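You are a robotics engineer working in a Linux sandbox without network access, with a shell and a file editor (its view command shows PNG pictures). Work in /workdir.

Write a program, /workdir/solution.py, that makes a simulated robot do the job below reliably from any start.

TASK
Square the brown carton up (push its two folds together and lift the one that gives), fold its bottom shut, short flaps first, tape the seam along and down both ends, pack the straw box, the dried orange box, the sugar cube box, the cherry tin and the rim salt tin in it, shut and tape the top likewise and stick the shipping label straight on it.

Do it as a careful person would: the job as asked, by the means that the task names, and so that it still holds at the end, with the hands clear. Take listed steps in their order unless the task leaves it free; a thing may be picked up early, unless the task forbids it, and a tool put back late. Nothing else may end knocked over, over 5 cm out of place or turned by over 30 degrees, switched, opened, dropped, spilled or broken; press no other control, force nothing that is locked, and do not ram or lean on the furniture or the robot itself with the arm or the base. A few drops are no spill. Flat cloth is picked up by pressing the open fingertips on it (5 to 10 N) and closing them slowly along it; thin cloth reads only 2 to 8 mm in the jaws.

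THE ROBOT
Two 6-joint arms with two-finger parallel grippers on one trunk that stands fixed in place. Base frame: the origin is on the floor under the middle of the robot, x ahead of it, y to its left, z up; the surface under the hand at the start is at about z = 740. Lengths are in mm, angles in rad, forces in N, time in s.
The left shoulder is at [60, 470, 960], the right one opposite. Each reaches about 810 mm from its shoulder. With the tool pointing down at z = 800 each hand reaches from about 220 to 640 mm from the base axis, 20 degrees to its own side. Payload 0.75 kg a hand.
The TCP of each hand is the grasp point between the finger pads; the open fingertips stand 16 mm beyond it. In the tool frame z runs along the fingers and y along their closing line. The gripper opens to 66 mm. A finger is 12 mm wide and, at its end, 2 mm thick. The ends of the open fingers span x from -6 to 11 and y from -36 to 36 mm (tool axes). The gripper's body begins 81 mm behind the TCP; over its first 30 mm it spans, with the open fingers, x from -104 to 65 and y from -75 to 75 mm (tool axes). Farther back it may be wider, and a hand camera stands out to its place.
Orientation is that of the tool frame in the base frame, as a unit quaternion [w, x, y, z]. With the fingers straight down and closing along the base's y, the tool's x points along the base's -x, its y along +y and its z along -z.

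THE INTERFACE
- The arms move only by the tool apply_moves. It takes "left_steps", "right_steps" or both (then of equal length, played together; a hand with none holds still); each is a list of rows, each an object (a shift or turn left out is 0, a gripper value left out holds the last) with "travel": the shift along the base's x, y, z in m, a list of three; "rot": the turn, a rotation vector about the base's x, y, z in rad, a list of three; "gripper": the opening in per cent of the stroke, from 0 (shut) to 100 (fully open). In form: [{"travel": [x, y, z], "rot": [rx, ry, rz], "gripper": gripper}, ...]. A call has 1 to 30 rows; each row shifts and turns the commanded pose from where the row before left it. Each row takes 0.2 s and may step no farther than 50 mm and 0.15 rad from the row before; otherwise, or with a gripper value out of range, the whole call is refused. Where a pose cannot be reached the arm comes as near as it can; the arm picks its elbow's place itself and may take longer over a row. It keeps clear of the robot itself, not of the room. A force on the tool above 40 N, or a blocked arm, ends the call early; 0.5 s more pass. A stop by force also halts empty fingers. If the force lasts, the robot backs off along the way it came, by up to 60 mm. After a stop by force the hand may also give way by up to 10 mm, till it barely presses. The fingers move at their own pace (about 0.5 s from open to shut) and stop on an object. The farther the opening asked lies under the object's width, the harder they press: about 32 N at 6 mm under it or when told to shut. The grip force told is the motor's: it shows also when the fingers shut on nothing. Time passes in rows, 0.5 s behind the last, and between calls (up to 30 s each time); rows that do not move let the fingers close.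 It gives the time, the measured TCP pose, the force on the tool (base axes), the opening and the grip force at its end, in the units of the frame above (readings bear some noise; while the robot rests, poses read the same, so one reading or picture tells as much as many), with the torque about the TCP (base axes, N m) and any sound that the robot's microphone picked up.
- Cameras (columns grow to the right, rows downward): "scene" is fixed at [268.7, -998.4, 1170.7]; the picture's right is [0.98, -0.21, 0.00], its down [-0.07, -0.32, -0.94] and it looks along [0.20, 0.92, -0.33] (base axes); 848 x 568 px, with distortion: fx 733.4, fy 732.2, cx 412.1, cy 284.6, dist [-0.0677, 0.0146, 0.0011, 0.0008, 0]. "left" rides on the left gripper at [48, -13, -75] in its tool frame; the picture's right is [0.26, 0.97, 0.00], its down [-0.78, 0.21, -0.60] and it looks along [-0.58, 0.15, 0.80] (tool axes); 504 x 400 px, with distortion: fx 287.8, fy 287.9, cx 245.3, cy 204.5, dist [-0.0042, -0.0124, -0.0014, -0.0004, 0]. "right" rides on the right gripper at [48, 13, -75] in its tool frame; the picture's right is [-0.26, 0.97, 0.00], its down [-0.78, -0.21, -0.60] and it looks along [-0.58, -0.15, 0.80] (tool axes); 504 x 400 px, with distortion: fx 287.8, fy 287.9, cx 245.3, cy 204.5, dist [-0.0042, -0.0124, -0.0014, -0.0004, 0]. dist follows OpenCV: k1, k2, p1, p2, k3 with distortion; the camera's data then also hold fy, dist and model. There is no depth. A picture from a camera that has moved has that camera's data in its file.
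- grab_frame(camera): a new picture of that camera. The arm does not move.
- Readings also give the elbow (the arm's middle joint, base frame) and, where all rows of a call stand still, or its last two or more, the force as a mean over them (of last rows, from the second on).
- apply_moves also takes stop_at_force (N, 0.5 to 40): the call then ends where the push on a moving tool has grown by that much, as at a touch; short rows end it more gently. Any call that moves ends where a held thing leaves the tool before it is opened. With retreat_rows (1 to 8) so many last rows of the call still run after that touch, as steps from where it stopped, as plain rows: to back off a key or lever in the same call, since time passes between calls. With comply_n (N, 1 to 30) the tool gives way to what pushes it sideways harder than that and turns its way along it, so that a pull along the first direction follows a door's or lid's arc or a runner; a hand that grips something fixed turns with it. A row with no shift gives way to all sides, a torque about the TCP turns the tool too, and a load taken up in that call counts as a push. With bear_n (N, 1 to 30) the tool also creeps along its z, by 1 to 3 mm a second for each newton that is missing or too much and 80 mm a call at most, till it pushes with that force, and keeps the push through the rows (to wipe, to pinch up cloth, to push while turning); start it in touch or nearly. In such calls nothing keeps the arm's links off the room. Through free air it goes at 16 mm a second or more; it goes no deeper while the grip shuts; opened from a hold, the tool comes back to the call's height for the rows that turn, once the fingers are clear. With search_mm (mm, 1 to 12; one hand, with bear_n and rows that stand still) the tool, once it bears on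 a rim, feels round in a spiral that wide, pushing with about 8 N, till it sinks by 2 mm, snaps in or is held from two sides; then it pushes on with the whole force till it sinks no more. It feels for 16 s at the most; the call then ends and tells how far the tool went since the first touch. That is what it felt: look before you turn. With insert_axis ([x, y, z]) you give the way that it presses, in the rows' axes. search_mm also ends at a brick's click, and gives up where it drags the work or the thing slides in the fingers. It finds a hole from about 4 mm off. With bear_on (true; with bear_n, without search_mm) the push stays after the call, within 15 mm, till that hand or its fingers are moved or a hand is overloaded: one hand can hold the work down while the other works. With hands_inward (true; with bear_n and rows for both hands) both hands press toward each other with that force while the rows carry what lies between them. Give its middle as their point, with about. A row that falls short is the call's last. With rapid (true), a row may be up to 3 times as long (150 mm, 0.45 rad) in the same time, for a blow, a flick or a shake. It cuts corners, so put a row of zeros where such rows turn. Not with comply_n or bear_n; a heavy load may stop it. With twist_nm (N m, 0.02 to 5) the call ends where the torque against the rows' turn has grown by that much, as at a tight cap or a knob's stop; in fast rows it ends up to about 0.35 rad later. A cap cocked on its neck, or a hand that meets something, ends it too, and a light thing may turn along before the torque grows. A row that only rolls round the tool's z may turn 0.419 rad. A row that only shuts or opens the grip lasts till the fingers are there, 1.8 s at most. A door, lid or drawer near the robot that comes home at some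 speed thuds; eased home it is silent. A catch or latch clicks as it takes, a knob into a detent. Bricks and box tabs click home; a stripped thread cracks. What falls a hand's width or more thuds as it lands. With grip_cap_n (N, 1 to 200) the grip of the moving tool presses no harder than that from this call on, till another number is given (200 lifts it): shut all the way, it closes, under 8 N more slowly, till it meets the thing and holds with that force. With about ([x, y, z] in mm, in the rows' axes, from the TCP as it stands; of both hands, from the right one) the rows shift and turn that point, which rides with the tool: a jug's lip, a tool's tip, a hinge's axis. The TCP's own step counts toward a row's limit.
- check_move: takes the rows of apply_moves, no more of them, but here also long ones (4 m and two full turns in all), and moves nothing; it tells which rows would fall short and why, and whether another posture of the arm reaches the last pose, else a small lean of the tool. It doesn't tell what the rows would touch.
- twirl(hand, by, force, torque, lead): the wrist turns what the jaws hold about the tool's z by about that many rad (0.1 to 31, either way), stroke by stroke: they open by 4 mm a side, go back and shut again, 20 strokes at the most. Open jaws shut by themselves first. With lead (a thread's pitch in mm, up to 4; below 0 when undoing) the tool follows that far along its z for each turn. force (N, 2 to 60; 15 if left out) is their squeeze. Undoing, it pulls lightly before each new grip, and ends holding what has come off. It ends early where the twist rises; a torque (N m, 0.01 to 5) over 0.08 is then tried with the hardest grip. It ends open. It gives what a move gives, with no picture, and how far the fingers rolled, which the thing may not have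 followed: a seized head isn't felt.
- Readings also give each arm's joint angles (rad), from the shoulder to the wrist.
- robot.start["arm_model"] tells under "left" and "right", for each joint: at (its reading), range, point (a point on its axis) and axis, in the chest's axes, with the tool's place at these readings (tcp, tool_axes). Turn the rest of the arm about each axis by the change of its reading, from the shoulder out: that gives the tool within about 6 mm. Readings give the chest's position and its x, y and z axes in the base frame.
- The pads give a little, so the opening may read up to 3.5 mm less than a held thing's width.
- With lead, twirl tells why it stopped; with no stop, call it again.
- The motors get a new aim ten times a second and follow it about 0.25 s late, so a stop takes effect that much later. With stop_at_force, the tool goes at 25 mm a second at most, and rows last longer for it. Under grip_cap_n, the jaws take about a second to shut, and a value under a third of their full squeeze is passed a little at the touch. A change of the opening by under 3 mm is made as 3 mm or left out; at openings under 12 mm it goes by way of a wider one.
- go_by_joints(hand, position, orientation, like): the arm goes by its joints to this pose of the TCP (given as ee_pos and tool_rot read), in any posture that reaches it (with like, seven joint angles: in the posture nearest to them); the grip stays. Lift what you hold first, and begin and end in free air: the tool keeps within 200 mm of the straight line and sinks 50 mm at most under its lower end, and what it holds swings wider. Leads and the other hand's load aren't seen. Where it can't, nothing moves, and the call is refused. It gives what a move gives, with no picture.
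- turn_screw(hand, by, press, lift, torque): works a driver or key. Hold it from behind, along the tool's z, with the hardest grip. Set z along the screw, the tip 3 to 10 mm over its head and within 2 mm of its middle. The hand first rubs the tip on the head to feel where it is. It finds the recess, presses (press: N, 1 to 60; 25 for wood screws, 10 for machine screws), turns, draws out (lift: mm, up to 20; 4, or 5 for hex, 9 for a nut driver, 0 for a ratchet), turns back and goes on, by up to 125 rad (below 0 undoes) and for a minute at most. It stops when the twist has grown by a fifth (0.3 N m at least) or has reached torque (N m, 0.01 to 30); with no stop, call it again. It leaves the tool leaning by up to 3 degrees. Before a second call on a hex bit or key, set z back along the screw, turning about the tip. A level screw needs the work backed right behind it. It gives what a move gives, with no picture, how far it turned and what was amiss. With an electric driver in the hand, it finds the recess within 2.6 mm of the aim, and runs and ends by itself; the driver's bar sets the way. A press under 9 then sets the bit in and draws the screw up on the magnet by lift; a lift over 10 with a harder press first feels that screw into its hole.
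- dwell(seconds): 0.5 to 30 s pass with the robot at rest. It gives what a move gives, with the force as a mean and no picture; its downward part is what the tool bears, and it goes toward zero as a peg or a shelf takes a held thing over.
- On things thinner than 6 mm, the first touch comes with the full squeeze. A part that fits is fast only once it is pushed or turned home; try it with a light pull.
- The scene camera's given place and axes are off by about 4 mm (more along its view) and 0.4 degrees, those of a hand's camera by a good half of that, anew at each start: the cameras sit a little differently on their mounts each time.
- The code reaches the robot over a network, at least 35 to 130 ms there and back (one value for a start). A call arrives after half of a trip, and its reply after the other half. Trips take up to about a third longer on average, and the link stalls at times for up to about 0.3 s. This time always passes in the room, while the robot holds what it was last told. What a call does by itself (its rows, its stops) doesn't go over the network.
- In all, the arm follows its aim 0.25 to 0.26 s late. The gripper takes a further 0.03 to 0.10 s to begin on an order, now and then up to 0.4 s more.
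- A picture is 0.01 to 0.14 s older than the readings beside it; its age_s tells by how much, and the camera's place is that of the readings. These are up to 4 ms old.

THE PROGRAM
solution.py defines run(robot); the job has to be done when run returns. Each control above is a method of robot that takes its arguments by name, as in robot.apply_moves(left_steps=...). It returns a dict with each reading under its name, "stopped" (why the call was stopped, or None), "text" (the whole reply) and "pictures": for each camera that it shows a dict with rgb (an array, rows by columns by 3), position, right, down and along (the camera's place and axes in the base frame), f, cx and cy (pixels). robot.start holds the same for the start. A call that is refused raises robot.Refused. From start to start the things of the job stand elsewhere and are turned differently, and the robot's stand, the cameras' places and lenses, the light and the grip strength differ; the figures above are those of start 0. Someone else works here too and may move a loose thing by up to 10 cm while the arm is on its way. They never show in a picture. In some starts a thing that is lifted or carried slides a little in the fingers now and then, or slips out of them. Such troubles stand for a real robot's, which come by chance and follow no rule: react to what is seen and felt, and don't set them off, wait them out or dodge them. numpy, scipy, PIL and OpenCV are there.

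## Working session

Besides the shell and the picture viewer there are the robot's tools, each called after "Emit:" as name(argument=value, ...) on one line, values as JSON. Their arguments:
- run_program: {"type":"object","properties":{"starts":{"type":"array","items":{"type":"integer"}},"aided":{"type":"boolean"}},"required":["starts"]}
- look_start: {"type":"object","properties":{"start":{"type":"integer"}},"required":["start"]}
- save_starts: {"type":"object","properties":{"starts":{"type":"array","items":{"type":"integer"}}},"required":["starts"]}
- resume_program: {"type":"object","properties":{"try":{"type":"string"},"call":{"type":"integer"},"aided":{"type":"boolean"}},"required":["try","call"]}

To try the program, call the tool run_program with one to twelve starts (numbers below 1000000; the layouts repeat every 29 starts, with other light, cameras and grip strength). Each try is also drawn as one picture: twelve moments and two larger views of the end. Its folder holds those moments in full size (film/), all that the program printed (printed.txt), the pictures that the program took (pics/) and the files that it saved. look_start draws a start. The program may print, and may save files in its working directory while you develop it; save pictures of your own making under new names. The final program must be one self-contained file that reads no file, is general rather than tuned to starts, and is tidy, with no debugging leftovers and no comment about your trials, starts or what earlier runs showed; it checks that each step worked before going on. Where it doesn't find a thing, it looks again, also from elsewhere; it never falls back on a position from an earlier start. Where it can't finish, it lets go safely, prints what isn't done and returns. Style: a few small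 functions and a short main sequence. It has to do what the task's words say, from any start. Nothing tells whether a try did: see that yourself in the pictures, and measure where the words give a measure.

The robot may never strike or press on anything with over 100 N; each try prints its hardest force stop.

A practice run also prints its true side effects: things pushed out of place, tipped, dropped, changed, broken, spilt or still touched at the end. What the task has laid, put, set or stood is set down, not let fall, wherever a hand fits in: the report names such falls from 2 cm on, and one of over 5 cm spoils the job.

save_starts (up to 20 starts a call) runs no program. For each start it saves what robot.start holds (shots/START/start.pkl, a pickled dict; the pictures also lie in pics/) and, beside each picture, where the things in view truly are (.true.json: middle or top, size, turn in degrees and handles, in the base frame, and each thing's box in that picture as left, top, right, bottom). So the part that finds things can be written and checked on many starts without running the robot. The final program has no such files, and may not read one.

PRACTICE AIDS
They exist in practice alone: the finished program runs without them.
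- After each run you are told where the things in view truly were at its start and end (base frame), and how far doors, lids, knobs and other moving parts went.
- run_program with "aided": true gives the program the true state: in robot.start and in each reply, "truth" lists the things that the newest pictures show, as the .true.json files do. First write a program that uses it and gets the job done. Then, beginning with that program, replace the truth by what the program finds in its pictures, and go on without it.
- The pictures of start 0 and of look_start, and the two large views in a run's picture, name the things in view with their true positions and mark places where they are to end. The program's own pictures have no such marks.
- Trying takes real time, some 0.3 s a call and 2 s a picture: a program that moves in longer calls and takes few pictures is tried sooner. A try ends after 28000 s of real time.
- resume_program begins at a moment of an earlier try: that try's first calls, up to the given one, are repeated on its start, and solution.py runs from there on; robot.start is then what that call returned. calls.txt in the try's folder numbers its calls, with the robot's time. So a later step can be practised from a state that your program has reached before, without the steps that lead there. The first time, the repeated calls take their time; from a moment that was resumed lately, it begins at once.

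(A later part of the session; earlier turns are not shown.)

```bash
cd /workdir && cat steps.py
```

```text
from see import *
from contextlib import suppress
from itertools import product


# ---------------------------------------------------------------- squaring the carton and standing it up

def pusher(contact, push, lean, up=Z):
    """The fingers side by side, their tips at contact, leaning from -up towards push."""
    axes = axes_from(push * sin(lean) - up * cos(lean), x=push * cos(lean) + up * sin(lean))
    return pose(contact, axes) @ pose((-np.interp(lean, (80, 100), (8.6, -1.2)), 0, -16))


def at_left_fold(arm, fold, square, press, lift=0, lean=24):
    """The shut fingers against the left fold, or so much higher on the wall."""
    contact = apply(fold, (0, -press, lift + np.interp(square, (10, 25, 45), (4, 6, 9))))
    push = min(bearing(-fold[:3, 1]), bearing(contact - arm.shoulder) - 30)
    return pusher(contact, level(push), lean + np.interp(square, (60, 85), (0, 5)))


def at_right_fold(fold, square, press, hover=10, deepest=40):
    """One fingertip behind the right fold, the other finger over the carton."""
    tilt = np.interp(square, (15, 45, 85, 120), (20, 30, 30, 22))
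    below = min(STROKE * sin(tilt) - BOARD - hover, np.interp(square, (6, 60), (0.5, 40)), deepest)
    corner = vec(0, -LENGTH - WIDTH * cos(square) - BOARD * sin(square), BOARD + WIDTH * sin(square))
    tip = corner + vec(0, press + below * min(cos(square) / sin(square), 0.25), -below)
    swivel, pitch = np.interp(square, (45, 85), (-45, -35)), np.interp(square, (45, 85, 120), (10, 5, -20))
    axes = turn(Z, swivel) @ turn(X, tilt) @ turn(Y, pitch) @ turn(X, 180)
    return fold @ pose(tip, axes) @ pose((1.2, -STROKE / 2, -16))


def on_top(contact, push, lean):
    """The fingertips side by side on a level face, leaning towards push."""
    return pose(contact, axes_from(push * sin(lean) - Z * cos(lean), x=-push)) @ pose((-8.6, 0, -16))


def both(rig, pairs, **options):
    return rig.move(dict(zip(rig.arms, zip(*pairs))), **options)


def lying(square):
    """The carton's middle, from its left fold on the table."""
    return pose((0, -LENGTH / 2 - WIDTH / 2 * cos(square), BOARD + WIDTH / 2 * sin(square)), LYING)


def fold_way(rig, fold, first):
    """Where the left fold is to be at each angle: it slides just so far that both hands reach."""
    def slid(square, by):
        return fold @ pose(-Y * by * np.interp(cos(square), (cos(85), cos(np.clip(first, 35, 80))), (1, 0)))

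    slide = min(range(0, 171, 10), key=lambda by: max(stretch(rig.left, at_left_fold(rig.left, slid(85, by), 85, 0)),
                                                      stretch(rig.right, at_right_fold(slid(85, by), 135, 0)), 572))
    return lambda square: slid(square, slide)


def feel_down(rig, arm, tool, force=7):
    """Come down in small steps till the tool presses on something. Returns how far above the given pose its goal then is."""
    rig.go(arm, shifted(tool, Z * 6), speed=30)
    free = rig.force(arm)[2]
    for height in np.arange(4, -12, -1.7):
        rig.go(arm, shifted(tool, Z * height))
        if rig.force(arm)[2] > free + force:
            break
    return height


def reach_folds(rig, fold, first, room):
    """Bring the hands beside the folds. The right one comes from over the carton, and edges the gun aside if it lacks room."""
    left, right = rig.arms
    way = [(at_left_fold(left, fold, first, -gap, lift), shifted(at_right_fold(fold, first, press if first < 20 else -12), Z * up))
           for gap, lift, press, up in ((10, 26, 20, 18), (4, 16, min(room, 6) - 22, 12), (0, 12, -12, 2))]
    above(rig, dict(zip(rig.arms, way[0])), 120, {left: 0, right: STROKE})
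    both(rig, way[:1])
    both(rig, way[1:], speed=40)
    rig.settle(left, right, within=1.5)


def break_open(rig, fold, attempt):
    """Push the flat carton's folds together, lift the right one till the creases have given, and let it sink back.

    It gives only to a push in line with its creases, so the left fingertips stand on the table.
    The right fingertip lodges in the fold's notch, and comes free only when the carton rests."""
    left, right = rig.arms
    across, force, higher_by = fold(0)[:3, 1], min(18 + 1.5 * attempt, 22), (0, 1.5, -1.5)[attempt % 3]

    def hands(square, press=0, lift=0):
        return (at_left_fold(left, fold(square), square, press, table + lift + np.interp(square, (10, 25), (0, 3))),
                shifted(at_right_fold(fold(square), square, press, deepest=12), Z * higher_by))

    def squeeze(force):
        return {left: -across * 0.9 * force, right: across * force}

    table = feel_down(rig, left, at_left_fold(left, fold(0), 2, 0))
    both(rig, [hands(2)], speed=40); rig.angles(f'down {table}')
    rig.bear(squeeze(force), 5)
    both(rig, map(hands, (6, 10)), speed=25)
    both(rig, map(hands, (15, 20, 25)), speed=50, loads=squeeze(0.7 * force)); rig.angles('25')
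    both(rig, map(hands, (30, 35)), speed=70, loads=squeeze(10)); rig.angles('35'); rig.show(); print('apart', across @ (left.tool - left.goal - right.tool + right.goal)[:3, 3])
    if abs(across @ (left.tool - left.goal - right.tool + right.goal)[:3, 3]) > 11.5:
        both(rig, [hands(square, lift=6) for square in (25, 10, 4)], speed=70, loads=squeeze(0))
        raise Failed("the carton's folds did not give")
    both(rig, [hands(40, 2), hands(45, 3)], speed=70, loads=squeeze(0))
    both(rig, [hands(square, 3) for square in range(50, 86, 5)], speed=70); rig.angles('85'); rig.show('', right)
    rig.call("dwell", seconds=2)
    rig.go(right, *(at_right_fold(fold(85), square, -2, deepest=9) for square in range(80, 39, -5)), speed=70); rig.angles('back')
    both(rig, [(at_left_fold(left, fold(85), 45, -8, 6), at_right_fold(fold(85), 42, -12, 40))], speed=50)


def overbend(rig, fold, first):
    """Push the half open carton so far past square that it springs back to it."""
    left, right = rig.arms
    end = fold(85)
    both(rig, [(at_left_fold(left, fold(a), a, 3 * (a > first)), at_right_fold(fold(a), a, 3 * (a > first)))
               for a in np.linspace(first, 85, 9)], speed=70); rig.angles('85'); rig.show('', right)
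    rig.go(right, at_right_fold(end, 85, 2, -7), speed=40)
    rig.go(left, at_left_fold(left, end, 85, -7, 4), at_left_fold(left, end, 85, 0, 45, 44), speed=60)
    both(rig, [(at_left_fold(left, end, a, 50 * cos(a) - 2, 45, 44), at_right_fold(end, a, 3, -7))
               for a in range(90, 106, 5)], speed=50); rig.angles('105')
    rig.go(left, shifted(left.goal, end[:3, 1] * 130 + Z * 100))
    rig.go(right, *(at_right_fold(end, a, 0, -7) for a in range(110, 136, 5)), speed=70); rig.angles('135'); rig.show('', right)
    rig.call("dwell", seconds=11)
    rig.go(right, *(at_right_fold(end, a, -2, -3) for a in range(130, 89, -5)), speed=70)
    rig.go(right, at_right_fold(end, 90, -10, 60), speed=40)


def open_further(rig, carton, first, attempt, gun):
    """Take the carton from flat to half open, or from there to square. Returns where it should then be."""
    left, right = rig.arms

    def room(fold):
        return clearance(hand_at(at_right_fold(fold(0), first, -12), STROKE), gun.solids())

    def merit(fold):
        return min(0.2, (room(fold) + 5) / 75, ease(right, [at_right_fold(fold(a), a, 0) for a in (first, 45, 85, 135)]),
                   ease(left, [at_left_fold(left, fold(a), a, 0) for a in (first, 45, 85)]))

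    fold = carton @ inverse(lying(first))
    ways = {along: fold_way(rig, fold @ pose((along, 5, TABLE - fold[2, 3])), first) for along in (0, -15, 15, -30)}
    along, fold = max(ways.items(), key=lambda way: merit(way[1]))
    reach_folds(rig, fold(0), first, room(fold))
    if first < 20:
        break_open(rig, fold, attempt)
    else:
        overbend(rig, fold, first)
    above(rig, {arm: arm.goal for arm in rig.arms}, 60)
    return fold(85) @ pose(-X * along) @ lying(42 if first < 20 else 90)


def on_wall(carton, normal, up, lean, gap=0, at=(0, 0, 0)):
    """The open fingertips on the wall with this outward normal, the hand leaning towards up (carton's axes)."""
    reach = abs(normal @ vec(LENGTH, WIDTH, 0)) / 2 + BOARD + gap
    return carton @ pusher(normal * reach + at, -normal, lean, up)


def roll_over(rig, hands, path, inward):
    """Press the carton between both hands, which hold only when nearly level, and take it through the air along the path.

    The right hand's open fingertips roll it, and the left one's shut tips are the pivot."""
    start, end, raised = path[0], path[-1], [shifted(at, Z * (TABLE + 180 - at[2, 3])) for at in path]

    def squeeze(at, force):
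        return {arm: at[:3, :3] @ inward * arm.side * force for arm in rig.arms}

    above(rig, dict(zip(rig.arms, hands(start, 22))), 150, {rig.left: 0, rig.right: STROKE}); rig.angles('above')
    both(rig, [hands(start, 22), hands(start, 10)])
    rig.settle(*rig.arms); rig.angles('near')
    both(rig, [hands(start)], speed=30)
    rig.bear(squeeze(start, 13)); rig.angles('grip')
    both(rig, [hands(raised[0])], speed=80); rig.angles('lifted'); rig.show()
    for half in np.array_split(raised[1:], 2):
        both(rig, map(hands, half), loads=squeeze(half[-1], 13)); rig.angles('turned')
    both(rig, [hands(shifted(end, -Z * 2))], speed=50); rig.angles('down'); rig.show()
    rig.bear(squeeze(end, 0))
    both(rig, [hands(end, 25), hands(shifted(end, Z * 170), 40)]); rig.angles('free')


def pivot(point):
    return pusher(point, level(-90), 105, -Z)


def nudge(rig, carton, by):
    """Push the lying carton so far to the left."""
    start, end = (on_wall(carton, -X, Y, 45, gap) for gap in (20, -by))
    above(rig, {rig.right: start}, 150, {rig.right: STROKE})
    rig.go(rig.right, start)
    rig.go(rig.right, end, shifted(end, carton[:3, 0] * -20), speed=50)
    lift(rig, rig.right, 150)


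def at_ends(carton, gap=0):
    """Both hands high up on the lying carton's short walls."""
    at = vec(0, 51, -10)
    return pivot(apply(carton, at + X * (LENGTH / 2 + BOARD + gap))), on_wall(carton, -X, unit(Y - Z), 77, gap, at)


def stood(carton):
    """The pose of the carton that stands on its top flaps, in its own axes."""
    return carton @ pose(axes=turn(Z, -90) @ LYING @ turn(X, 90))


def stand_up(rig, start, end):
    last = stood(end) @ pose(axes=turn(X, -90))
    path = [between(start, last, share) @ pose(axes=turn(X, 90 * share)) for share in np.linspace(0, 1, 11)]
    roll_over(rig, at_ends, path, -X)


def at_sides(grip, gap=0):
    """Both hands on the long walls, round an axis through grip."""
    slant = turn(Y, -30)
    return (pivot(apply(grip, -Y * (WIDTH / 2 + BOARD + gap) - slant[:, 0] * 20)),
            on_wall(grip, Y, slant[:, 2], 90 - 13 * grip[2, :3] @ slant[:, 2], gap))


def end_over_end(start, end):
    first, last = start @ pose(-Z * 26), end @ pose(Z * 26)
    return [between(first, last, share) @ pose(axes=turn(Y, 180 * share)) for share in np.linspace(0, 1, 13)]


def standing(x, y, heading, height):
    """The carton's middle, x towards its left end and z up."""
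    return on_table(x, y, heading + 90, height)


ON_FLAPS, ON_BOTTOM = HINGE_HEIGHTS[0] + FLAP, HINGE_HEIGHTS[0] + BOARD / 2


def above(rig, tools, height=120, grips=None):
    rig.swing({arm: arm.solve(higher(arm, tool, height)) for arm, tool in tools.items()}, grips)


def hinge_of(carton, normal):
    """The middle of the upper hinge of the wall with this outward normal (carton's axes)."""
    return apply(carton, normal * (abs(normal @ vec(LENGTH, WIDTH, 0)) + BOARD) / 2 + Z * HINGE_HEIGHTS[int(abs(normal[0]))])


def on_flap(carton, normal, angle, axes, gap=0):
    """The shut fingertips on the outer face of a short flap that is folded in by this angle."""
    outward = carton[:3, :3] @ normal
    face = outward * cos(angle) + Z * sin(angle)
    contact = hinge_of(carton, normal) + (Z * cos(angle) - outward * sin(angle)) * 62 + face * (BOARD / 2 + gap)
    return pose(contact, axes) @ pose((-3.7 + 4.9 * np.clip(4 * face @ axes[:, 0], -1, 1), 0, -16))


def folding(arm, carton):
    """The poses by which a hand folds in its short flap."""
    normal = X * arm.side
    inward = carton[:3, :3] @ -normal

    def way(lean, roll):
        axes = axes_from(inward * sin(lean) - Z * cos(lean), x=inward * roll)
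        start = on_flap(carton, normal, 0, axes, 22)
        return [shifted(start, Z * 50), start] + [on_flap(carton, normal, a, axes) for a in np.linspace(0, 130, 15)]

    return easiest(arm, [way(lean, roll) for lean in (20, 10) for roll in (1, -1)], 0.2)


def fold_short_flaps(rig, carton):
    """Both at once, so that the carton doesn't slide, and so far in that they stay nearly shut."""
    ways = {arm: folding(arm, carton) for arm in rig.arms}
    above(rig, {arm: way[0] for arm, way in ways.items()}, 0, {arm: 0 for arm in rig.arms}); rig.angles('above')
    rig.move({arm: way[1:2] for arm, way in ways.items()})
    rig.settle(*rig.arms); rig.angles('near')
    rig.move({arm: way[2:] for arm, way in ways.items()}, speed=70); rig.angles('fold')
    rig.call("dwell", seconds=8)
    rig.move({arm: [way[-4], way[-6], higher(arm, way[-6], 130)] for arm, way in ways.items()}); rig.angles('off')


def wedge(arm, carton):
    """The poses by which the open fingers go between the short flaps, and so hold both down."""
    along, across = carton[:3, 0], carton[:3, 1]

    def way(lean):
        axes = axes_from(-across * sin(20) - along * sin(lean) - Z * cos(20) * cos(lean), x=across)
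        tips = carton[:3, 3] - across * 17 - along * 0.6 * lean + Z * (HINGE_HEIGHTS[1] - 19 - 0.2 * lean)
        tool = pose(tips, axes) @ pose((-3.7, 0, -16))
        return [higher(arm, tool @ pose(-Z * 60), 60), shifted(tool, Z * 50), tool]

    return easiest(arm, [way(lean) for lean in (0, 15, 28)])


def dragging(arm, carton, along):
    """The poses by which level fingers, lying on a long flap's edge, draw it shut in steps of 5 degrees."""
    inward = carton[:3, 1] * arm.side

    def way(askew):
        def on_edge(angle):
            edge = hinge_of(carton, Y * -arm.side) + carton[:3, 0] * along + (Z * cos(angle) + inward * sin(angle)) * FLAP
            axes = pusher(edge, turn(Z, askew) @ inward, np.interp(angle, (10, 45, 90), (82, 73, 63)))[:3, :3]
            return pose(edge + Z * BOARD / 2 * sin(angle), axes) @ pose((8, 0, 8))

        shutting = [on_edge(angle) for angle in range(0, 91, 5)]
        return [shifted(shutting[0], Z * 50), shifted(shutting[0], Z * 12), *shutting]

    return easiest(arm, [way(askew) for askew in (20, 35, 50)])


def fold_long_flaps(rig, carton, flaps):
    """Shut one over the short flaps, then the other. The left hand stays on the seam."""
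    left, right = rig.arms
    hold, first, second = wedge(right, carton), dragging(left, carton, 90), dragging(right, carton, -40)
    if any(flaps[::2]):
        hold = [hold[0], *[higher(right, hold[1], 70)] * 2]
    above(rig, {right: hold[0], left: first[0]}, 0, {right: STROKE, left: 0}); rig.angles('above')
    rig.move({right: hold[1:2], left: first[1:2]})
    rig.settle(left, right)
    rig.go(right, hold[2], speed=60); rig.angles('wedged')
    press(rig, left, first[2], 9)
    rig.go(left, *first[3:10], speed=50); rig.angles('drag')
    rig.go(right, hold[1], hold[0])
    rig.go(left, *first[10:], speed=50); rig.angles('first shut')
    helping = pose(apply(carton, (-30, -18, ON_BOTTOM)), hold[2][:3, :3]) @ pose((-8.6, 0, -16))
    rig.go(right, shifted(helping, Z * 12), grip=20)
    press(rig, right, helping, 7); rig.angles('helping')
    aside = shifted(first[-1], carton[:3, 1] * -42)
    lift(rig, left)
    rig.go(left, shifted(aside, Z * 14))
    press(rig, left, aside, 7); rig.angles('aside')
    lift(rig, right, 130)
    above(rig, {right: second[0]}, 0, {right: 0})
    rig.go(right, second[1])
    press(rig, right, second[2], 9)
    rig.go(right, *second[3:10], speed=50); rig.angles('drag')
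    rig.go(right, *second[10:], speed=50); rig.angles('second shut')
    lift(rig, left); rig.angles('left off')
    rig.go(left, shifted(holding_seam(carton, 50), Z * 14))
    press(rig, left, holding_seam(carton, 50), 12); rig.angles('clamped'); rig.show('',left)
    lift(rig, right, 120)
    rig.angles('off')


def holding_seam(carton, along):
    """The left hand lying low, its fingertips over the seam."""
    return pusher(apply(carton, (along, 15, ON_BOTTOM + 4)), turn(Z, 30) @ carton[:3, 1], 66)


def press(rig, arm, tool, force):
    """From just above, come down on something and push on it."""
    rig.settle(arm, within=2)
    rig.go(arm, tool, speed=25)
    rig.bear({arm: -Z * force}, 3)


def lift(rig, arm, height=14):
    rig.bear({arm: 0 * Z}, 2)
    rig.go(arm, higher(arm, arm.goal, min(height, 40)), higher(arm, arm.goal, height))


def swivel(rig, start, end):
    """Pinch a standing flap and slide the carton round by it."""
    def way(arm, along, lean, roll):
        axes = turn(Y, lean) @ turn(Z, roll) @ DOWN
        grip = inverse(start) @ pose(hinge_of(start, Y * -arm.side), start[:3, :3]) @ pose((along, 0, FLAP - 35), axes)
        held = [between(start, end, t) @ grip for t in np.linspace(0, 1, 7)]
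        return [shifted(held[0], Z * 70), *held, shifted(held[-1], Z * 70)]

    options = [(arm, easiest(arm, [way(arm, along, lean, roll) for lean in (0, 20, -20, 35, -35)
                                   for along in (0, 45, -45, 90, -90) for roll in (0, 180)])) for arm in rig.arms]
    arm, poses = max(options, key=lambda option: ease(*option))
    above(rig, {arm: poses[0]}, 0, {arm: 40})
    rig.go(arm, poses[1])
    rig.settle(arm)
    rig.grip(arm, 0); rig.angles(f'pinched {rig.width(arm)}')
    rig.go(arm, *poses[2:-1], speed=90)
    rig.settle(arm); rig.angles('swivelled')
    rig.grip(arm, 40)
    rig.go(arm, poses[-1]); rig.angles('let go')


# ---------------------------------------------------------------- the tape gun

ROLLER, NOSE, HANDLE = vec(142, -50, 0), vec(153, -50, -27), vec(-44, -17, -12)      # x to its nose, z up as it lies
HANG, GUN_WEIGHT = 40, 4


def gun_grip(pitch):
    """The hand on the gun's handle, leaning towards the handle's end."""
    return pose(HANDLE, turn(Y, -pitch) @ turn(X, 180)) @ pose(-Z * 10)


def tipping(arm, gun):
    """The gun is too heavy to be held level. So the hand lets it swivel on its nose, then draws it back and steeper."""
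    def way(askew, draw):
        lying = gun @ pose(HANDLE + Z * 29, turn(Z, askew)) @ pose(-HANDLE)
        swivelling = [lying @ pose(NOSE, turn(Y, a)) @ pose(-NOSE) @ gun_grip(12 + a) for a in np.linspace(0, HANG - 12, 5)]
        steeper = [lying @ pose(NOSE - X * draw * a, turn(Y, HANG - 12 + a)) @ pose(-NOSE) @ gun_grip(HANG) for a in (9, 18, 26)]
        return [shifted(swivelling[0], Z * 45), *swivelling, *steeper, higher(arm, steeper[-1], 60)]

    return easiest(arm, [way(askew, draw) for draw in (2.5, 4, 5.5) for askew in (0, 4, -4, 8, -8, 12, -12, 15, -15)], 0.12)


def turning_round(arm, tool):
    """The poses that take the gun, as it was picked up, high over the table and round until it hangs."""
    spin = np.sign(arm.solve(tool)[5])
    start = bearing(tool[:3, 1]) + 90
    return [higher(arm, tool, 45)] + [
        pose((400, -420, 1080), turn(Z, start + (57 + 180 * spin - start) * t) @ turn(Y, 52 + 38 * t) @ gun_grip(HANG)[:3, :3])
        for t in np.linspace(0.2, 1, 9)]


def take_gun(rig, gun):
    """Lift the gun off the table, and turn it till it hangs from the hand."""
    arm = rig.right
    way = tipping(arm, gun.pose)
    above(rig, {arm: way[0]}, 100, {arm: 46})
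    rig.go(arm, way[0])
    rig.settle(arm)
    rig.go(arm, way[1], speed=50)
    rig.settle(arm)
    rig.grip(arm, 0, grip_cap_n=13); rig.gun('gripped')
    if not has_gun(rig):
        raise Failed("the fingers missed the tape gun's handle")
    rig.go(arm, *way[2:6], speed=60, loads={arm: Z * GUN_WEIGHT / 2})
    rig.grip(arm, 0, grip_cap_n=200); rig.gun('tight')
    rig.go(arm, *way[6:], speed=80, loads={arm: Z * GUN_WEIGHT}); rig.gun('lifted')
    rig.go(arm, *turning_round(arm, way[-1])); rig.gun('hanging')


def has_gun(rig):
    return 15 < rig.width(rig.right) < 32


def put_gun_back(rig, place):
    """Take the gun high up from wherever the hand has it, and lay it down there."""
    arm = rig.right
    way = tipping(arm, place)
    high = turning_round(arm, way[-1])
    rig.go(arm, shifted(arm.goal, Z * max(0, high[-1][2, 3] - arm.goal[2, 3])), loads={arm: Z * GUN_WEIGHT})
    rig.swing({arm: arm.solve(high[-1], arm.q)}, speed=120)
    rig.go(arm, *high[::-1], way[-1]); rig.gun('back')
    rig.go(arm, *(shifted(tool, Z * 18) for tool in way[8:5:-1]), way[5], speed=80); rig.gun('nose down')
    rig.grip(arm, 0, grip_cap_n=13)
    rig.go(arm, *way[4:1:-1], shifted(way[1], Z * 2), speed=50, loads={arm: 0 * Z}); rig.gun('lying')
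    rig.grip(arm, 46, grip_cap_n=200)
    rig.go(arm, way[0], higher(arm, way[0], 100)); rig.gun('let go')


END = LENGTH / 2 + BOARD + 12      # the roller's middle when it is on an end wall
ENOUGH_RIPS = 1, 4, 2


def taping(carton, grip, along, down, lean):
    """The hand that has the roller so far along the seam and down from the top, and the handle leaning ahead."""
    axes = turn(Y, lean) @ np.column_stack([-Z, -X, Y])
    return carton @ pose((along, 0, ON_BOTTOM - down), axes) @ pose(-ROLLER) @ grip


def tape_seam(rig, carton, grip, rips):
    """Up the right end, along the seam and down the left end, where the blade cuts the tape.

    Tape is heard to rip off the roll as it sticks, and rips counts that for each of the three stretches."""
    left, right = rig.arms
    ahead = carton[:3, 0]

    def roll(stages, push=0 * Z, speed=50):
        way = [higher(right, taping(carton, grip, *stage), 0, 599) for stage in stages]
        lever = apply(way[-1] @ inverse(grip), ROLLER) - way[-1][:3, 3]
        rig.go(right, *way, speed=speed, loads={right: np.r_[push + Z * GUN_WEIGHT, np.cross(lever, push)]}); rig.tp(carton, stages[-1])

    def stuck(stretch):
        rips[stretch] += rig.heard.count("rip")
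        rig.heard = ""
        return rips[stretch] >= ENOUGH_RIPS[stretch]

    def on_end(side, last, *runs):
        """The roller would catch on the carton's edge, so it begins each run from outside."""
        for force, run in product((6.5, 9, 12), runs):
            roll([(side * (END + 12), *last)] * 2)
            roll([(side * (END + 12), *run[0])], speed=80)
            rig.settle(right)
            roll([(side * END, *run[0])] * 4, -ahead * side * force)
            roll([(side * END, *stage) for stage in run[1:] or run], -ahead * side * force)
            last = run[-1]
            if run is runs[-1] and stuck(1 + side):
                return
        raise Failed("the tape did not stick to the carton's end")

    hanging, clear, rig.heard = right.goal, min(55, carton[2, 3] + ON_BOTTOM - TABLE - 135), ""
    rig.bear({left: -Z * 12}, 2)
    rig.go(right, shifted(taping(carton, grip, -END - 25, clear, 14), carton[:3, 1] * 140))
    roll([(-END - 22, clear, 14), (-END - 16, 55, 11)], speed=120)
    on_end(-1, (55, 11), [(55, 11), (28, 11), (9, 15)])
    roll([(-END, -12, 22), (-END + 12, -18, 23), (-102, -15, 24)])
    with suppress(Failed):
        grip = gun_in_hand(rig); print('again', rig.dbg)
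    roll([(-102, -15, 24)])
    roll([(-102, -12, 24)] * 3, -Z * 7)
    roll([(-60, -12, 26)], -Z * 7)
    lift(rig, left)
    aside = shifted(holding_seam(carton, 20), carton[:3, 1] * -70)
    rig.go(left, shifted(aside, Z * 14))
    press(rig, left, aside, 12)
    roll([(0, -12, 32), (118, -12, 53)], -Z * 7, 60)
    roll([(END - 8, -19, 54), (END + 12, -12, 55)])
    if not stuck(1):
        raise Failed("too little tape stuck to the seam")
    on_end(1, (-12, 55), [(9, 55)], [(27, 55), (60, 55)])
    roll([(END + 10, 60, 46), (END + 22, 58, 40), (END + 20, -35, 38)], speed=100)
    rig.go(right, shifted(hanging, Z * (right.goal[2, 3] + 45 - hanging[2, 3])))
    print('rips', rips, 'snap' in rig.heard)


# ---------------------------------------------------------------- packing

FLOOR = -HINGE_HEIGHTS[1] + BOARD / 2


def item_grip(item, pitch, tilt=0):
    """The pads on the item's sides, the hand leaning towards its camera by pitch and sideways by tilt."""
    return pose(Z * (item.size[2] - 10), turn(X, tilt) @ turn(Y, pitch) @ turn(X, 180)) @ pose((-3.5, 0, -8))


def opening(item):
    return min(STROKE, item.size[1] + 20)


def lifting(arm, tool):
    """The poses by which the hand comes to a grasp, and lifts what it took higher than the carton."""
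    return [tool @ pose(-Z * 130), tool @ pose(-Z * 35), tool, *(higher(arm, tool, height) for height in (50, 130, 225))]


def yaws(item):
    return range(0, 360, 20) if item.round else (0, 180)


def swept(arm, item, way):
    """Points of the hand along its way, and of the forearm at the grasp."""
    wrist = apply(way[2], -Z * HAND)
    forearm = wrist - Z * 25 + np.outer((50, 100, 150), unit(arm.shoulder + Z * 100 - wrist))
    return np.vstack([hand_at(tool, opening(item)) for tool in way[:5]] + [forearm])


def draw_nearer(rig, arm, item):
    """Press on the top of an item that is too far off for a grip, and slide it till it is near and points at the shoulder."""
    top = apply(item.pose, Z * item.size[2])
    out = (top - arm.shoulder) * (1, 1, 0)
    swivel = np.clip((bearing(out) - bearing(item.pose[:3, 0]) + 90) % 180 - 90, -60, 60) * (not item.round)
    draw = np.clip(np.linalg.norm(out) - 640, 0, 60) * (1 - abs(swivel) / 60)
    way = [on_top(top - unit(out) * draw * t, level(bearing(out) + swivel * (t - 0.5)), 48) for t in np.linspace(0, 1, 7)]
    above(rig, {arm: way[0]}, 120, {arm: 30})
    rig.go(arm, shifted(way[0], Z * 14))
    press(rig, arm, way[0], 6); rig.item(item, 'pressed', arm)
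    rig.go(arm, *way[1:], speed=80); rig.item(item, 'drawn', arm)
    lift(rig, arm, 120)


def stowing(arm, carton, item):
    """The poses that lower an item to its slot. The hand only just fits between the long flaps, so it tilts to a lane."""
    along, across, pitch = item.slot
    half, side = item.size[1] / 2, np.sign(across)
    tilt = np.degrees(np.arcsin(across / (item.size[2] - 5 + 100 * cos(pitch))))
    tool = carton @ pose((along, across - side * half, FLOOR + 2), turn(X, tilt)) @ pose(Y * side * half) @ item_grip(item, pitch)
    rail = tool @ pose(-Z * 92)
    entry = pose(rail[:3, 3] - carton[:3, 0] * 0.25 * along, carton[:3, :3] @ item_grip(item, max(pitch, 0))[:3, :3])
    inside = [shifted(between(entry, rail, share) @ pose(Z * 92), Z * height) for share, height in ((0, 105), (1, 40), (1, 0))]
    return [higher(arm, inside[0], 120), higher(arm, inside[0], 50), *inside]


def upright_solid(carton):
    return pose((*carton[:2, 3], TABLE + 95), carton[:3, :3]), (LENGTH + 12, WIDTH + 12, 190)


# ---------------------------------------------------------------- the label

PINCH = vec(15 - LABEL[0] / 2, 0, 0)      # where the fingertips hold the label, from its middle
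STIFF, LOOSE = 23, 76      # beyond them, so much of it stays straight and so much hangs
STEEP, DROOP = 52, 58      # the hand's pitch when it lays the label, and the label's


def label_grip(askew, pitch):
    """One finger under the label's edge and one over it, pointing along it and down."""
    return pose(PINCH, turn(Y, pitch) @ turn(Z, askew) @ np.column_stack([Y, Z, X])) @ pose((-3.7, 0, -16))


def label_spot(carton, along):
    """Where the label belongs: on one flap, along the seam."""
    return carton @ pose((along, 42, ON_BOTTOM))


def peeling(arm, label, askew, pitch):
    """The poses by which the hand comes to the label's free edge, and lifts it off the feeder."""
    tool = label @ pose(Z * 75) @ label_grip(askew, pitch)
    return [higher(arm, tool @ pose(-Z * 36), 130), tool @ pose(-Z * 36), tool, shifted(tool, Z * 80), higher(arm, tool, 170)]


def laying(arm, spot, grip):
    """The poses that swing the hanging label down about its far edge, and draw the hand away."""
    arc = [spot @ pose((STIFF * (1 - cos(STEEP)) + LOOSE * (1 - cos(a)), 0, STIFF * sin(STEEP) + LOOSE * sin(a) + a / 12)) @ grip
           for a in np.linspace(DROOP + 4, 0, 8)]
    clear = shifted(arc[-1], -spot[:3, 0] * 30 + Z * 4)
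    return [higher(arm, arc[0], 25), *arc, clear, higher(arm, clear, 40), higher(arm, clear, 130)]


def dabbing(spot, along, height=0):
    return on_top(apply(spot, (along, 0, height)), turn(Z, -20) @ -spot[:3, 0], 42)


def peel_label(rig, way):
    arm = rig.right
    above(rig, {arm: way[0]}, 0, {arm: 28})
    rig.go(arm, way[1])
    rig.settle(arm)
    rig.go(arm, way[2], speed=40)
    rig.settle(arm)
    rig.grip(arm, 0); rig.lab('pinched')
    rig.go(arm, *way[3:], speed=60); rig.lab('peeled')


def lay_label(rig, spot, grip):
    """Lay the label down, hold it with the left hand while the right one comes free, and press it on all along."""
    left, right = rig.arms
    way = laying(right, spot, grip)

    def dab(opening, *alongs):
        for along in alongs:
            lift(rig, left)
            rig.go(left, dabbing(spot, along, 14), grip=opening)
            press(rig, left, dabbing(spot, along), 8); rig.lab('dabbed')

    above(rig, {left: dabbing(spot, 42)}, 130, {left: 44})
    rig.go(right, way[1])
    rig.settle(right)
    rig.go(right, *way[2:-3], speed=40); rig.lab('laid'); rig.show('', left)
    dab(44, 42, 20, 0)
    rig.go(right, right.goal @ pose(Y * 5), grip=13); rig.lab('opened')
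    rig.go(right, *way[-3:-1], speed=30); rig.lab('drawn'); rig.show('', left)
    rig.go(right, way[-1])
    park(rig, right)
    dab(44, -24, -44)
    dab(6, -44, -15, 15, 44)
    lift(rig, left, 120)
```

```bash
cd /workdir && cat see.py
```

```text
from core import *
from operator import itemgetter, methodcaller


# ---------------------------------------------------------------- the things on the table

class Thing:
    """Something that lies on the table: how it looks, the room that it takes and where it was last seen."""

    def __init__(self, name, parts, colours, headings, span, bulk=None, least=0.3):
        self.name, self.colours, self.span, self.bulk, self.least = name, colours, span, bulk, least
        self.shapes = [(np.array(parts), headings)]
        self.parts, self.headings = self.shapes[0]
        self.pose, self.floor = None, 0

    @property
    def size(self):
        return np.ptp(self.parts, axis=(0, 1))

    def solids(self):
        return [(self.pose @ pose(centre), size) for centre, size in self.bulk or [(Z * self.size[2] / 2, self.size)]]

    @property
    def tumbled(self):
        return self.parts is not self.shapes[0][0]

    @property
    def round(self):
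        return len(self.headings) == 1

    def rim(self, at):
        return apply(at, lattice(self.size * (-0.5, -0.5, 0.3), self.size * (0.5, 0.5, 0.3), 15))

    def allowed(self, grid):
        """Where it may be: near its last place, or else within its span of y and short of the leaflet."""
        if self.pose is not None:
            return np.linalg.norm(grid - self.pose[:2, 3], axis=-1) < 140
        return (self.span[0] < grid[..., 1]) & (grid[..., 1] < self.span[1]) & (grid[..., 0] < self.span[2])

    def heading(self, seen, last):
        return (seen + 90) % 180 - 90

    def find(self, views, tumbled=False):
        """True if the pictures show it. Glare may hide its colour but for its edges, so its last place is tried too."""
        last = vec(0, 0, 0) if self.pose is None else vec(*self.pose[:2, 3], bearing(self.pose[:3, 0]))
        best = self.least, None, None
        self.dbg = 0, last, 0
        for i, (parts, headings) in enumerate(self.shapes if tumbled else self.shapes[:1]):
            score, guess = search(views, parts, self.colours, headings, self.allowed)
            for start in [guess] * int(score > self.least - 0.05) + [last] * (self.pose is not None):
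                place, matched = fit(layers(views, self.colours), lambda x: apply(on_table(*x, self.floor), parts),
                                     start, vec(30, 30, 30), (12, 6, 3, 3), 4)
                if matched - 0.2 * (i > 0) > best[0]:
                    best = matched - 0.2 * (i > 0), place, (parts, headings); self.dbg = score, place, matched
        _, place, shape = best
        if shape:
            self.parts, self.headings = shape
            self.pose = on_table(*place[:2], self.heading(place[2], last[2]), self.floor)
        return shape is not None


class Item(Thing):
    """A box or a tin. Its slot tells where it goes, along and across the carton, and how the hand has to lean there."""

    def __init__(self, name, size, tint, slot):
        (length, width, height), headings = size, range(-90, 90, 10)
        if length == width:
            shapes = [(drum(0 * Z, width, height), [0]), (drum(0 * Z, width, height)[:, [0, 2, 1]], headings)]
        else:
            shapes = [(block(0 * Z, sides), headings) for sides in (size, (length, height, width), (width, height, length))]
        super().__init__(name, [], methodcaller("tinted", *tint), None, (-160, 720, 800))
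        self.shapes = [(np.array([corners + Z * corners[:, 2].max()]), headings) for corners, headings in shapes]
        (self.parts, self.headings), self.tint, self.slot = self.shapes[0], np.array(tint), slot

    def heading(self, seen, last):
        """Of those that look alike, the nearest to the last one."""
        return last if self.round else last + (seen - last + 90) % 180 - 90


def all_items():
    return [Item("straw box", (140, 36, 26), (-0.62, 0.2), (-40, -40, 15)),
            Item("dried orange box", (85, 52, 34), (1.14, 0.03), (-68, 40, 28)),
            Item("sugar cube box", (70, 46, 30), (-0.36, -0.4), (18, 40, 0)),
            Item("cherry tin", (52, 52, 40), (0.91, -0.54), (87, 48, -26)),
            Item("rim salt tin", (54, 54, 28), (0, 0.46), (66, -42, -14))]


def red(view):
    inside = ramp(-view.green, 0.08, 0.22) * ramp(view.bright, 22, 35)
    return inside, (1 - inside) * ramp(view.bright, 45, 60)


GUN_PARTS = np.array([np.tile(block((-88, -17, 0), (129, 19.5, 35.5)), (8, 1)), drum(vec(36.5, 9.5, 0), 108, 48)])


def tape_gun():
    bulk = [((-88, -17, 24), (130, 20, 48)), ((36, 9, 29), (100, 100, 58)), ((115, -35, 29), (80, 56, 58))]
    handle, hub = GUN_PARTS[0] + Z * 29, drum(vec(36.5, 9.5, 55), 74, 3)
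    return Thing("tape gun", [handle, hub], red, range(-50, 51, 5), (-560, -150, 700), bulk, 0.55)


def paper(view):
    white = ramp(view.warm, 0.0, -0.1) * ramp(np.abs(view.green), 0.2, 0.1) * ramp(view.bright, 70, 110)
    return white, 1 - white


LABEL = vec(114, 76, 0.2)


def shipping_label(flat):
    """It lies on its feeder, well to the right of the flat carton and of the leaflet behind that."""
    span, bulk = (flat[1, 3] - 640, flat[1, 3] - 280, 700), [((12, 0, 38), (138, 100, 76))]
    return Thing("shipping label", [block(Z * 75, LABEL)], paper, range(-60, 61, 5), span, bulk)


def aim_camera(arm, target, offsets):
    """Joint angles that show the target from the first of these offsets that the arm reaches."""
    for offset in offsets:
        for down in (X, turn(Z, -45 * arm.side) @ X, turn(Z, 45 * arm.side) @ X):
            tool = viewpoint(arm, target + offset, target, down)
            if ease(arm, [tool]) > 0.15:
                return arm.solve(tool)
    raise Failed(f"the {arm.name} camera cannot be aimed at {np.round(target)}")


def look_at(rig, arm, x, y):
    """A picture of this place on the table, from over the carton's height."""
    target = vec(x, y, TABLE)
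    back = (arm.shoulder + X * 150 - target) * (1, 1, 0)
    rig.swing({arm: aim_camera(arm, target, [back * share + Z * 380 for share in np.arange(0.1, 1, 0.1)])}, {arm: STROKE})
    return rig.look(arm)


def seek(rig, thing, tumbled=False):
    """Look straight at the thing, from where it was last seen or else from where it shows on its side of the table."""
    arm, last = rig.left if thing.span[1] > 0 else rig.right, thing.pose
    for spot in None, (450, 330), (580, 150), (600, 450), (350, 520), (330, 200), (560, -50), (350, -50):
        if spot:
            thing.pose, thing.floor, tumbled = None, 0, True
            thing.find([look_at(rig, arm, spot[0], spot[1] * arm.side)], True)
        views = []
        for by in [] if thing.pose is None else [(0, 0), (-45, 30), (-45, -30)]:
            views.append(look_at(rig, arm, *thing.pose[:2, 3] + by))
            expected = thing.pose
            if thing.find(views[-2:], tumbled) and gap(expected, thing.pose)[0] < 40:
                return
    thing.pose = last
    raise Failed(f"the {thing.name} was not found")


def gun_in_hand(rig):
    """The pose of the hand on the gun, from the red handle and the amber roll as its camera sees them."""
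    view = rig.look(rig.right)
    red, amber = ramp(-view.green, 0.12, 0.3), ramp(view.warm + view.green, 0.55, 0.9)

    def grip(x):
        return pose(x[:3], turn(Z, x[3]) @ turn(Y, -x[4]) @ turn(X, 180))

    x, matched = fit([(view, (red, 1 - red), slice(1)), (view, (amber, 1 - amber), slice(1, 2))],
                     lambda x: apply(view.tool @ inverse(grip(x)), GUN_PARTS),
                     vec(-51, -17, -3, 0, 46), vec(8, 1, 4, 1, 10), (30, 15, 8, 4, 4))
    rig.dbg = x, matched
    if matched < 0.2 or not 25 < x[4] < 62:
        raise Failed("the tape gun does not sit well in the hand")
    return grip(x)


def label_at(rig, expected, pivot, droop):
    """The label's pose, from the left camera, if it were not bent down at the pivot by about this angle."""
    def placed(x):
        return expected @ pose(pivot + (*x[:2], 0), turn(Z, x[2]))

    for offset in (-130, 110, 230), (-60, 190, 220):
        rig.swing({rig.left: aim_camera(rig.left, expected[:3, 3], [offset + vec(-0.6, 1, 0) * more for more in (0, 40, 80)])},
                  {rig.left: STROKE})
        x, matched = fit(layers([rig.look(rig.left)], paper),
                         lambda x: apply(placed(x) @ pose(axes=turn(Y, x[3])), [block(-pivot, LABEL)]),
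                         vec(0, 0, 0, droop), vec(5, 5, 6, 1 + droop / 6), (30, 15, 7, 3, 3), 4)
        rig.dbg = x, matched; print('label', x, matched)
        if matched > 0.35:
            return placed(x) @ pose(-pivot)
    raise Failed("the shipping label is not where it should be")


OPEN, SHORT_SHUT, SHUT = (0, 0, 0, 0), (0, 78, 0, 78), (90, 90, 90, 90)
FLAP_STATES = [OPEN, (0, 0, 0, 78), (0, 78, 0, 0), SHORT_SHUT, (0, 80, 50, 80), (50, 80, 0, 80), (50, 80, 50, 80), SHUT]
STRAYS = [(dx, dy, 0) for dx in (-60, 0, 60) for dy in (-60, 0, 60)] + [(0, 0, turned) for turned in (-60, -30, 30, 60)]


def locate(rig, guess, upper=OPEN, arms=None, squares=(90,)):
    """Look at the carton. Returns its pose, the angle at its folds and the state of the flaps at its z end."""
    lying, arms, views = guess[2, 1] > 0.5, arms or rig.arms, []
    lower = [90 * (guess[2, 3] < TABLE + 70 and not lying)] * 4

    def placed(x):
        height = TABLE + BOARD + WIDTH / 2 * sin(x[3]) if lying else guess[2, 3]
        return pose((*guess[:2, 3] + x[:2], height), turn(Z, x[2]) @ guess[:3, :3])

    def shape(x):
        return apply(placed(x), carton_parts(x[3], lower, x[4:]))

    def fitted(*start):
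        return fit(layers(views, View.cardboard), shape, vec(*start), vec(30, 30, 10, 10, 4, 4, 4, 4), (30, 15, 7, 3, 3), 9)

    for back, aside, lookers in (60, 230, arms), (130, 120, arms[-1:]), (-20, 290, arms):
        offsets = [vec(-back - more, aside + more, 330) for more in (0, 50, 100)]
        rig.swing({arm: aim_camera(arm, guess[:3, 3], offsets * vec(1, arm.side, 1)) for arm in lookers},
                  {arm: STROKE for arm in lookers})
        views += [rig.look(arm) for arm in lookers]
        if len(views) > 1:
            x, matched = fitted(0, 0, 0, squares[0], *upper)
            if matched < 0.62:
                x, matched = max((fitted(*stray, square, *upper) for square in squares for stray in STRAYS), key=itemgetter(1))
            flaps = max(FLAP_STATES, key=lambda state: overlap(views, View.cardboard, shape(np.r_[x[:4], state])))
            if flaps != upper and not lying:
                x, matched = fitted(*x[:4], *flaps)
            rig.dbg = x, matched
            if matched > 0.5:
                return placed(x), x[3], flaps
    raise Failed("the carton was not found where it should be")


def shows_inside(rig, carton, item):
    """True if the item's colour shows in the open carton. Paled by glare it counts too, unless it then looks like cardboard."""
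    tints = [1.15 * item.tint] + [0.4 * item.tint - (0.12, 0)] * int(abs(item.tint[1]) > 0.1)
    floor = apply(carton, lattice((-115, -80, -20), (115, 80, -20), 3))
    for along in item.slot[0], -60, 60:
        target = apply(carton, (along, 0, 0))
        back = unit((rig.left.shoulder - target) * (1, 1, 0))
        rig.swing({rig.left: aim_camera(rig.left, target, [back * by + Z * 330 for by in range(40, 200, 30)])}, {rig.left: STROKE})
        view = rig.look(rig.left)
        share = max((view.sample(view.tinted(*tint)[0], floor) > 0.9).mean() for tint in tints)
        print('  inside', item.name, round(share, 3))
        if share > 0.01:
            return True
    return False


# ---------------------------------------------------------------- reach and room

def stretch(arm, tool):
    return np.linalg.norm(apply(tool, -Z * HAND) - arm.shoulder)


def ease(arm, poses):
    """How far (rad, or dm of reach) the arm stays from its limits on the way through these poses."""
    margin, last = 1, None
    for tool in poses:
        found = [q for q in arm.solutions(tool, 0) if q[4] > 0]
        if not found or last is not None and np.abs(found[0] - last).max() > 2:
            return -1
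        last = found[0]
        margin = min(margin, (605 - stretch(arm, tool)) / 100, last[4] - 0.1,
                     *(last - arm.offset - LOW), *(HIGH - last + arm.offset))
    return margin


def easiest(arm, ways, enough=0.3):
    """The first of these lists of poses that the arm follows with ease, or else the easiest."""
    return max(ways, key=lambda poses: min(enough, ease(arm, poses)))


def higher(arm, tool, height, reach=592):
    """So much higher, and nearer to the shoulder where the arm would not reach."""
    out = apply(tool, -Z * HAND) + Z * height - arm.shoulder
    excess = np.linalg.norm(out[:2]) - np.sqrt(max(reach ** 2 - out[2] ** 2, 0))
    return shifted(tool, Z * height - unit(out * (1, 1, 0)) * max(excess, 0))


def lattice(low, high, spacing=25):
    axes = [np.linspace(a, b, int(np.ceil((b - a) / spacing)) + 1) for a, b in zip(low, high)]
    return np.stack(np.meshgrid(*axes), -1).reshape(-1, 3)


PLATFORM = pose((32, 0, 683)), (348, 1600, 348)      # that the arms stand on, and the margin that the robot keeps
HAND_BODY = np.vstack([lattice((-22, -75, -105), (22, 75, -78), 27), lattice((45, -30, -97), (65, 30, -75), 30),
                       lattice((-104, -22, -135), (-60, 22, -97), 22), lattice((-30, -30, -225), (30, 30, -105), 60)])
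FINGER = np.array([(x, y, z) for z, xs, thick in ((16, (-1.2, 8.6), 2), (5, (-4, 11), 7), (-6, (-7, 13), 12),
                                                  (-28, (-17, 20), 17), (-50, (-27, 27), 20)) for x in xs for y in (0, thick)])


def hand_at(tool, opening):
    finger = FINGER + Y * opening / 2
    return apply(tool, np.vstack([HAND_BODY, finger, finger * (1, -1, 1)]))


def clearance(points, solids):
    """The least distance from the points to the boxes, each a pose and a size; below 0 inside one."""
    least = 1000
    for centre, size in solids:
        beyond = np.abs(apply(inverse(centre), points)) - np.divide(size, 2)
        least = min(least, (np.linalg.norm(np.maximum(beyond, 0), axis=-1) + np.minimum(beyond.max(-1), 0)).min())
    return least
```

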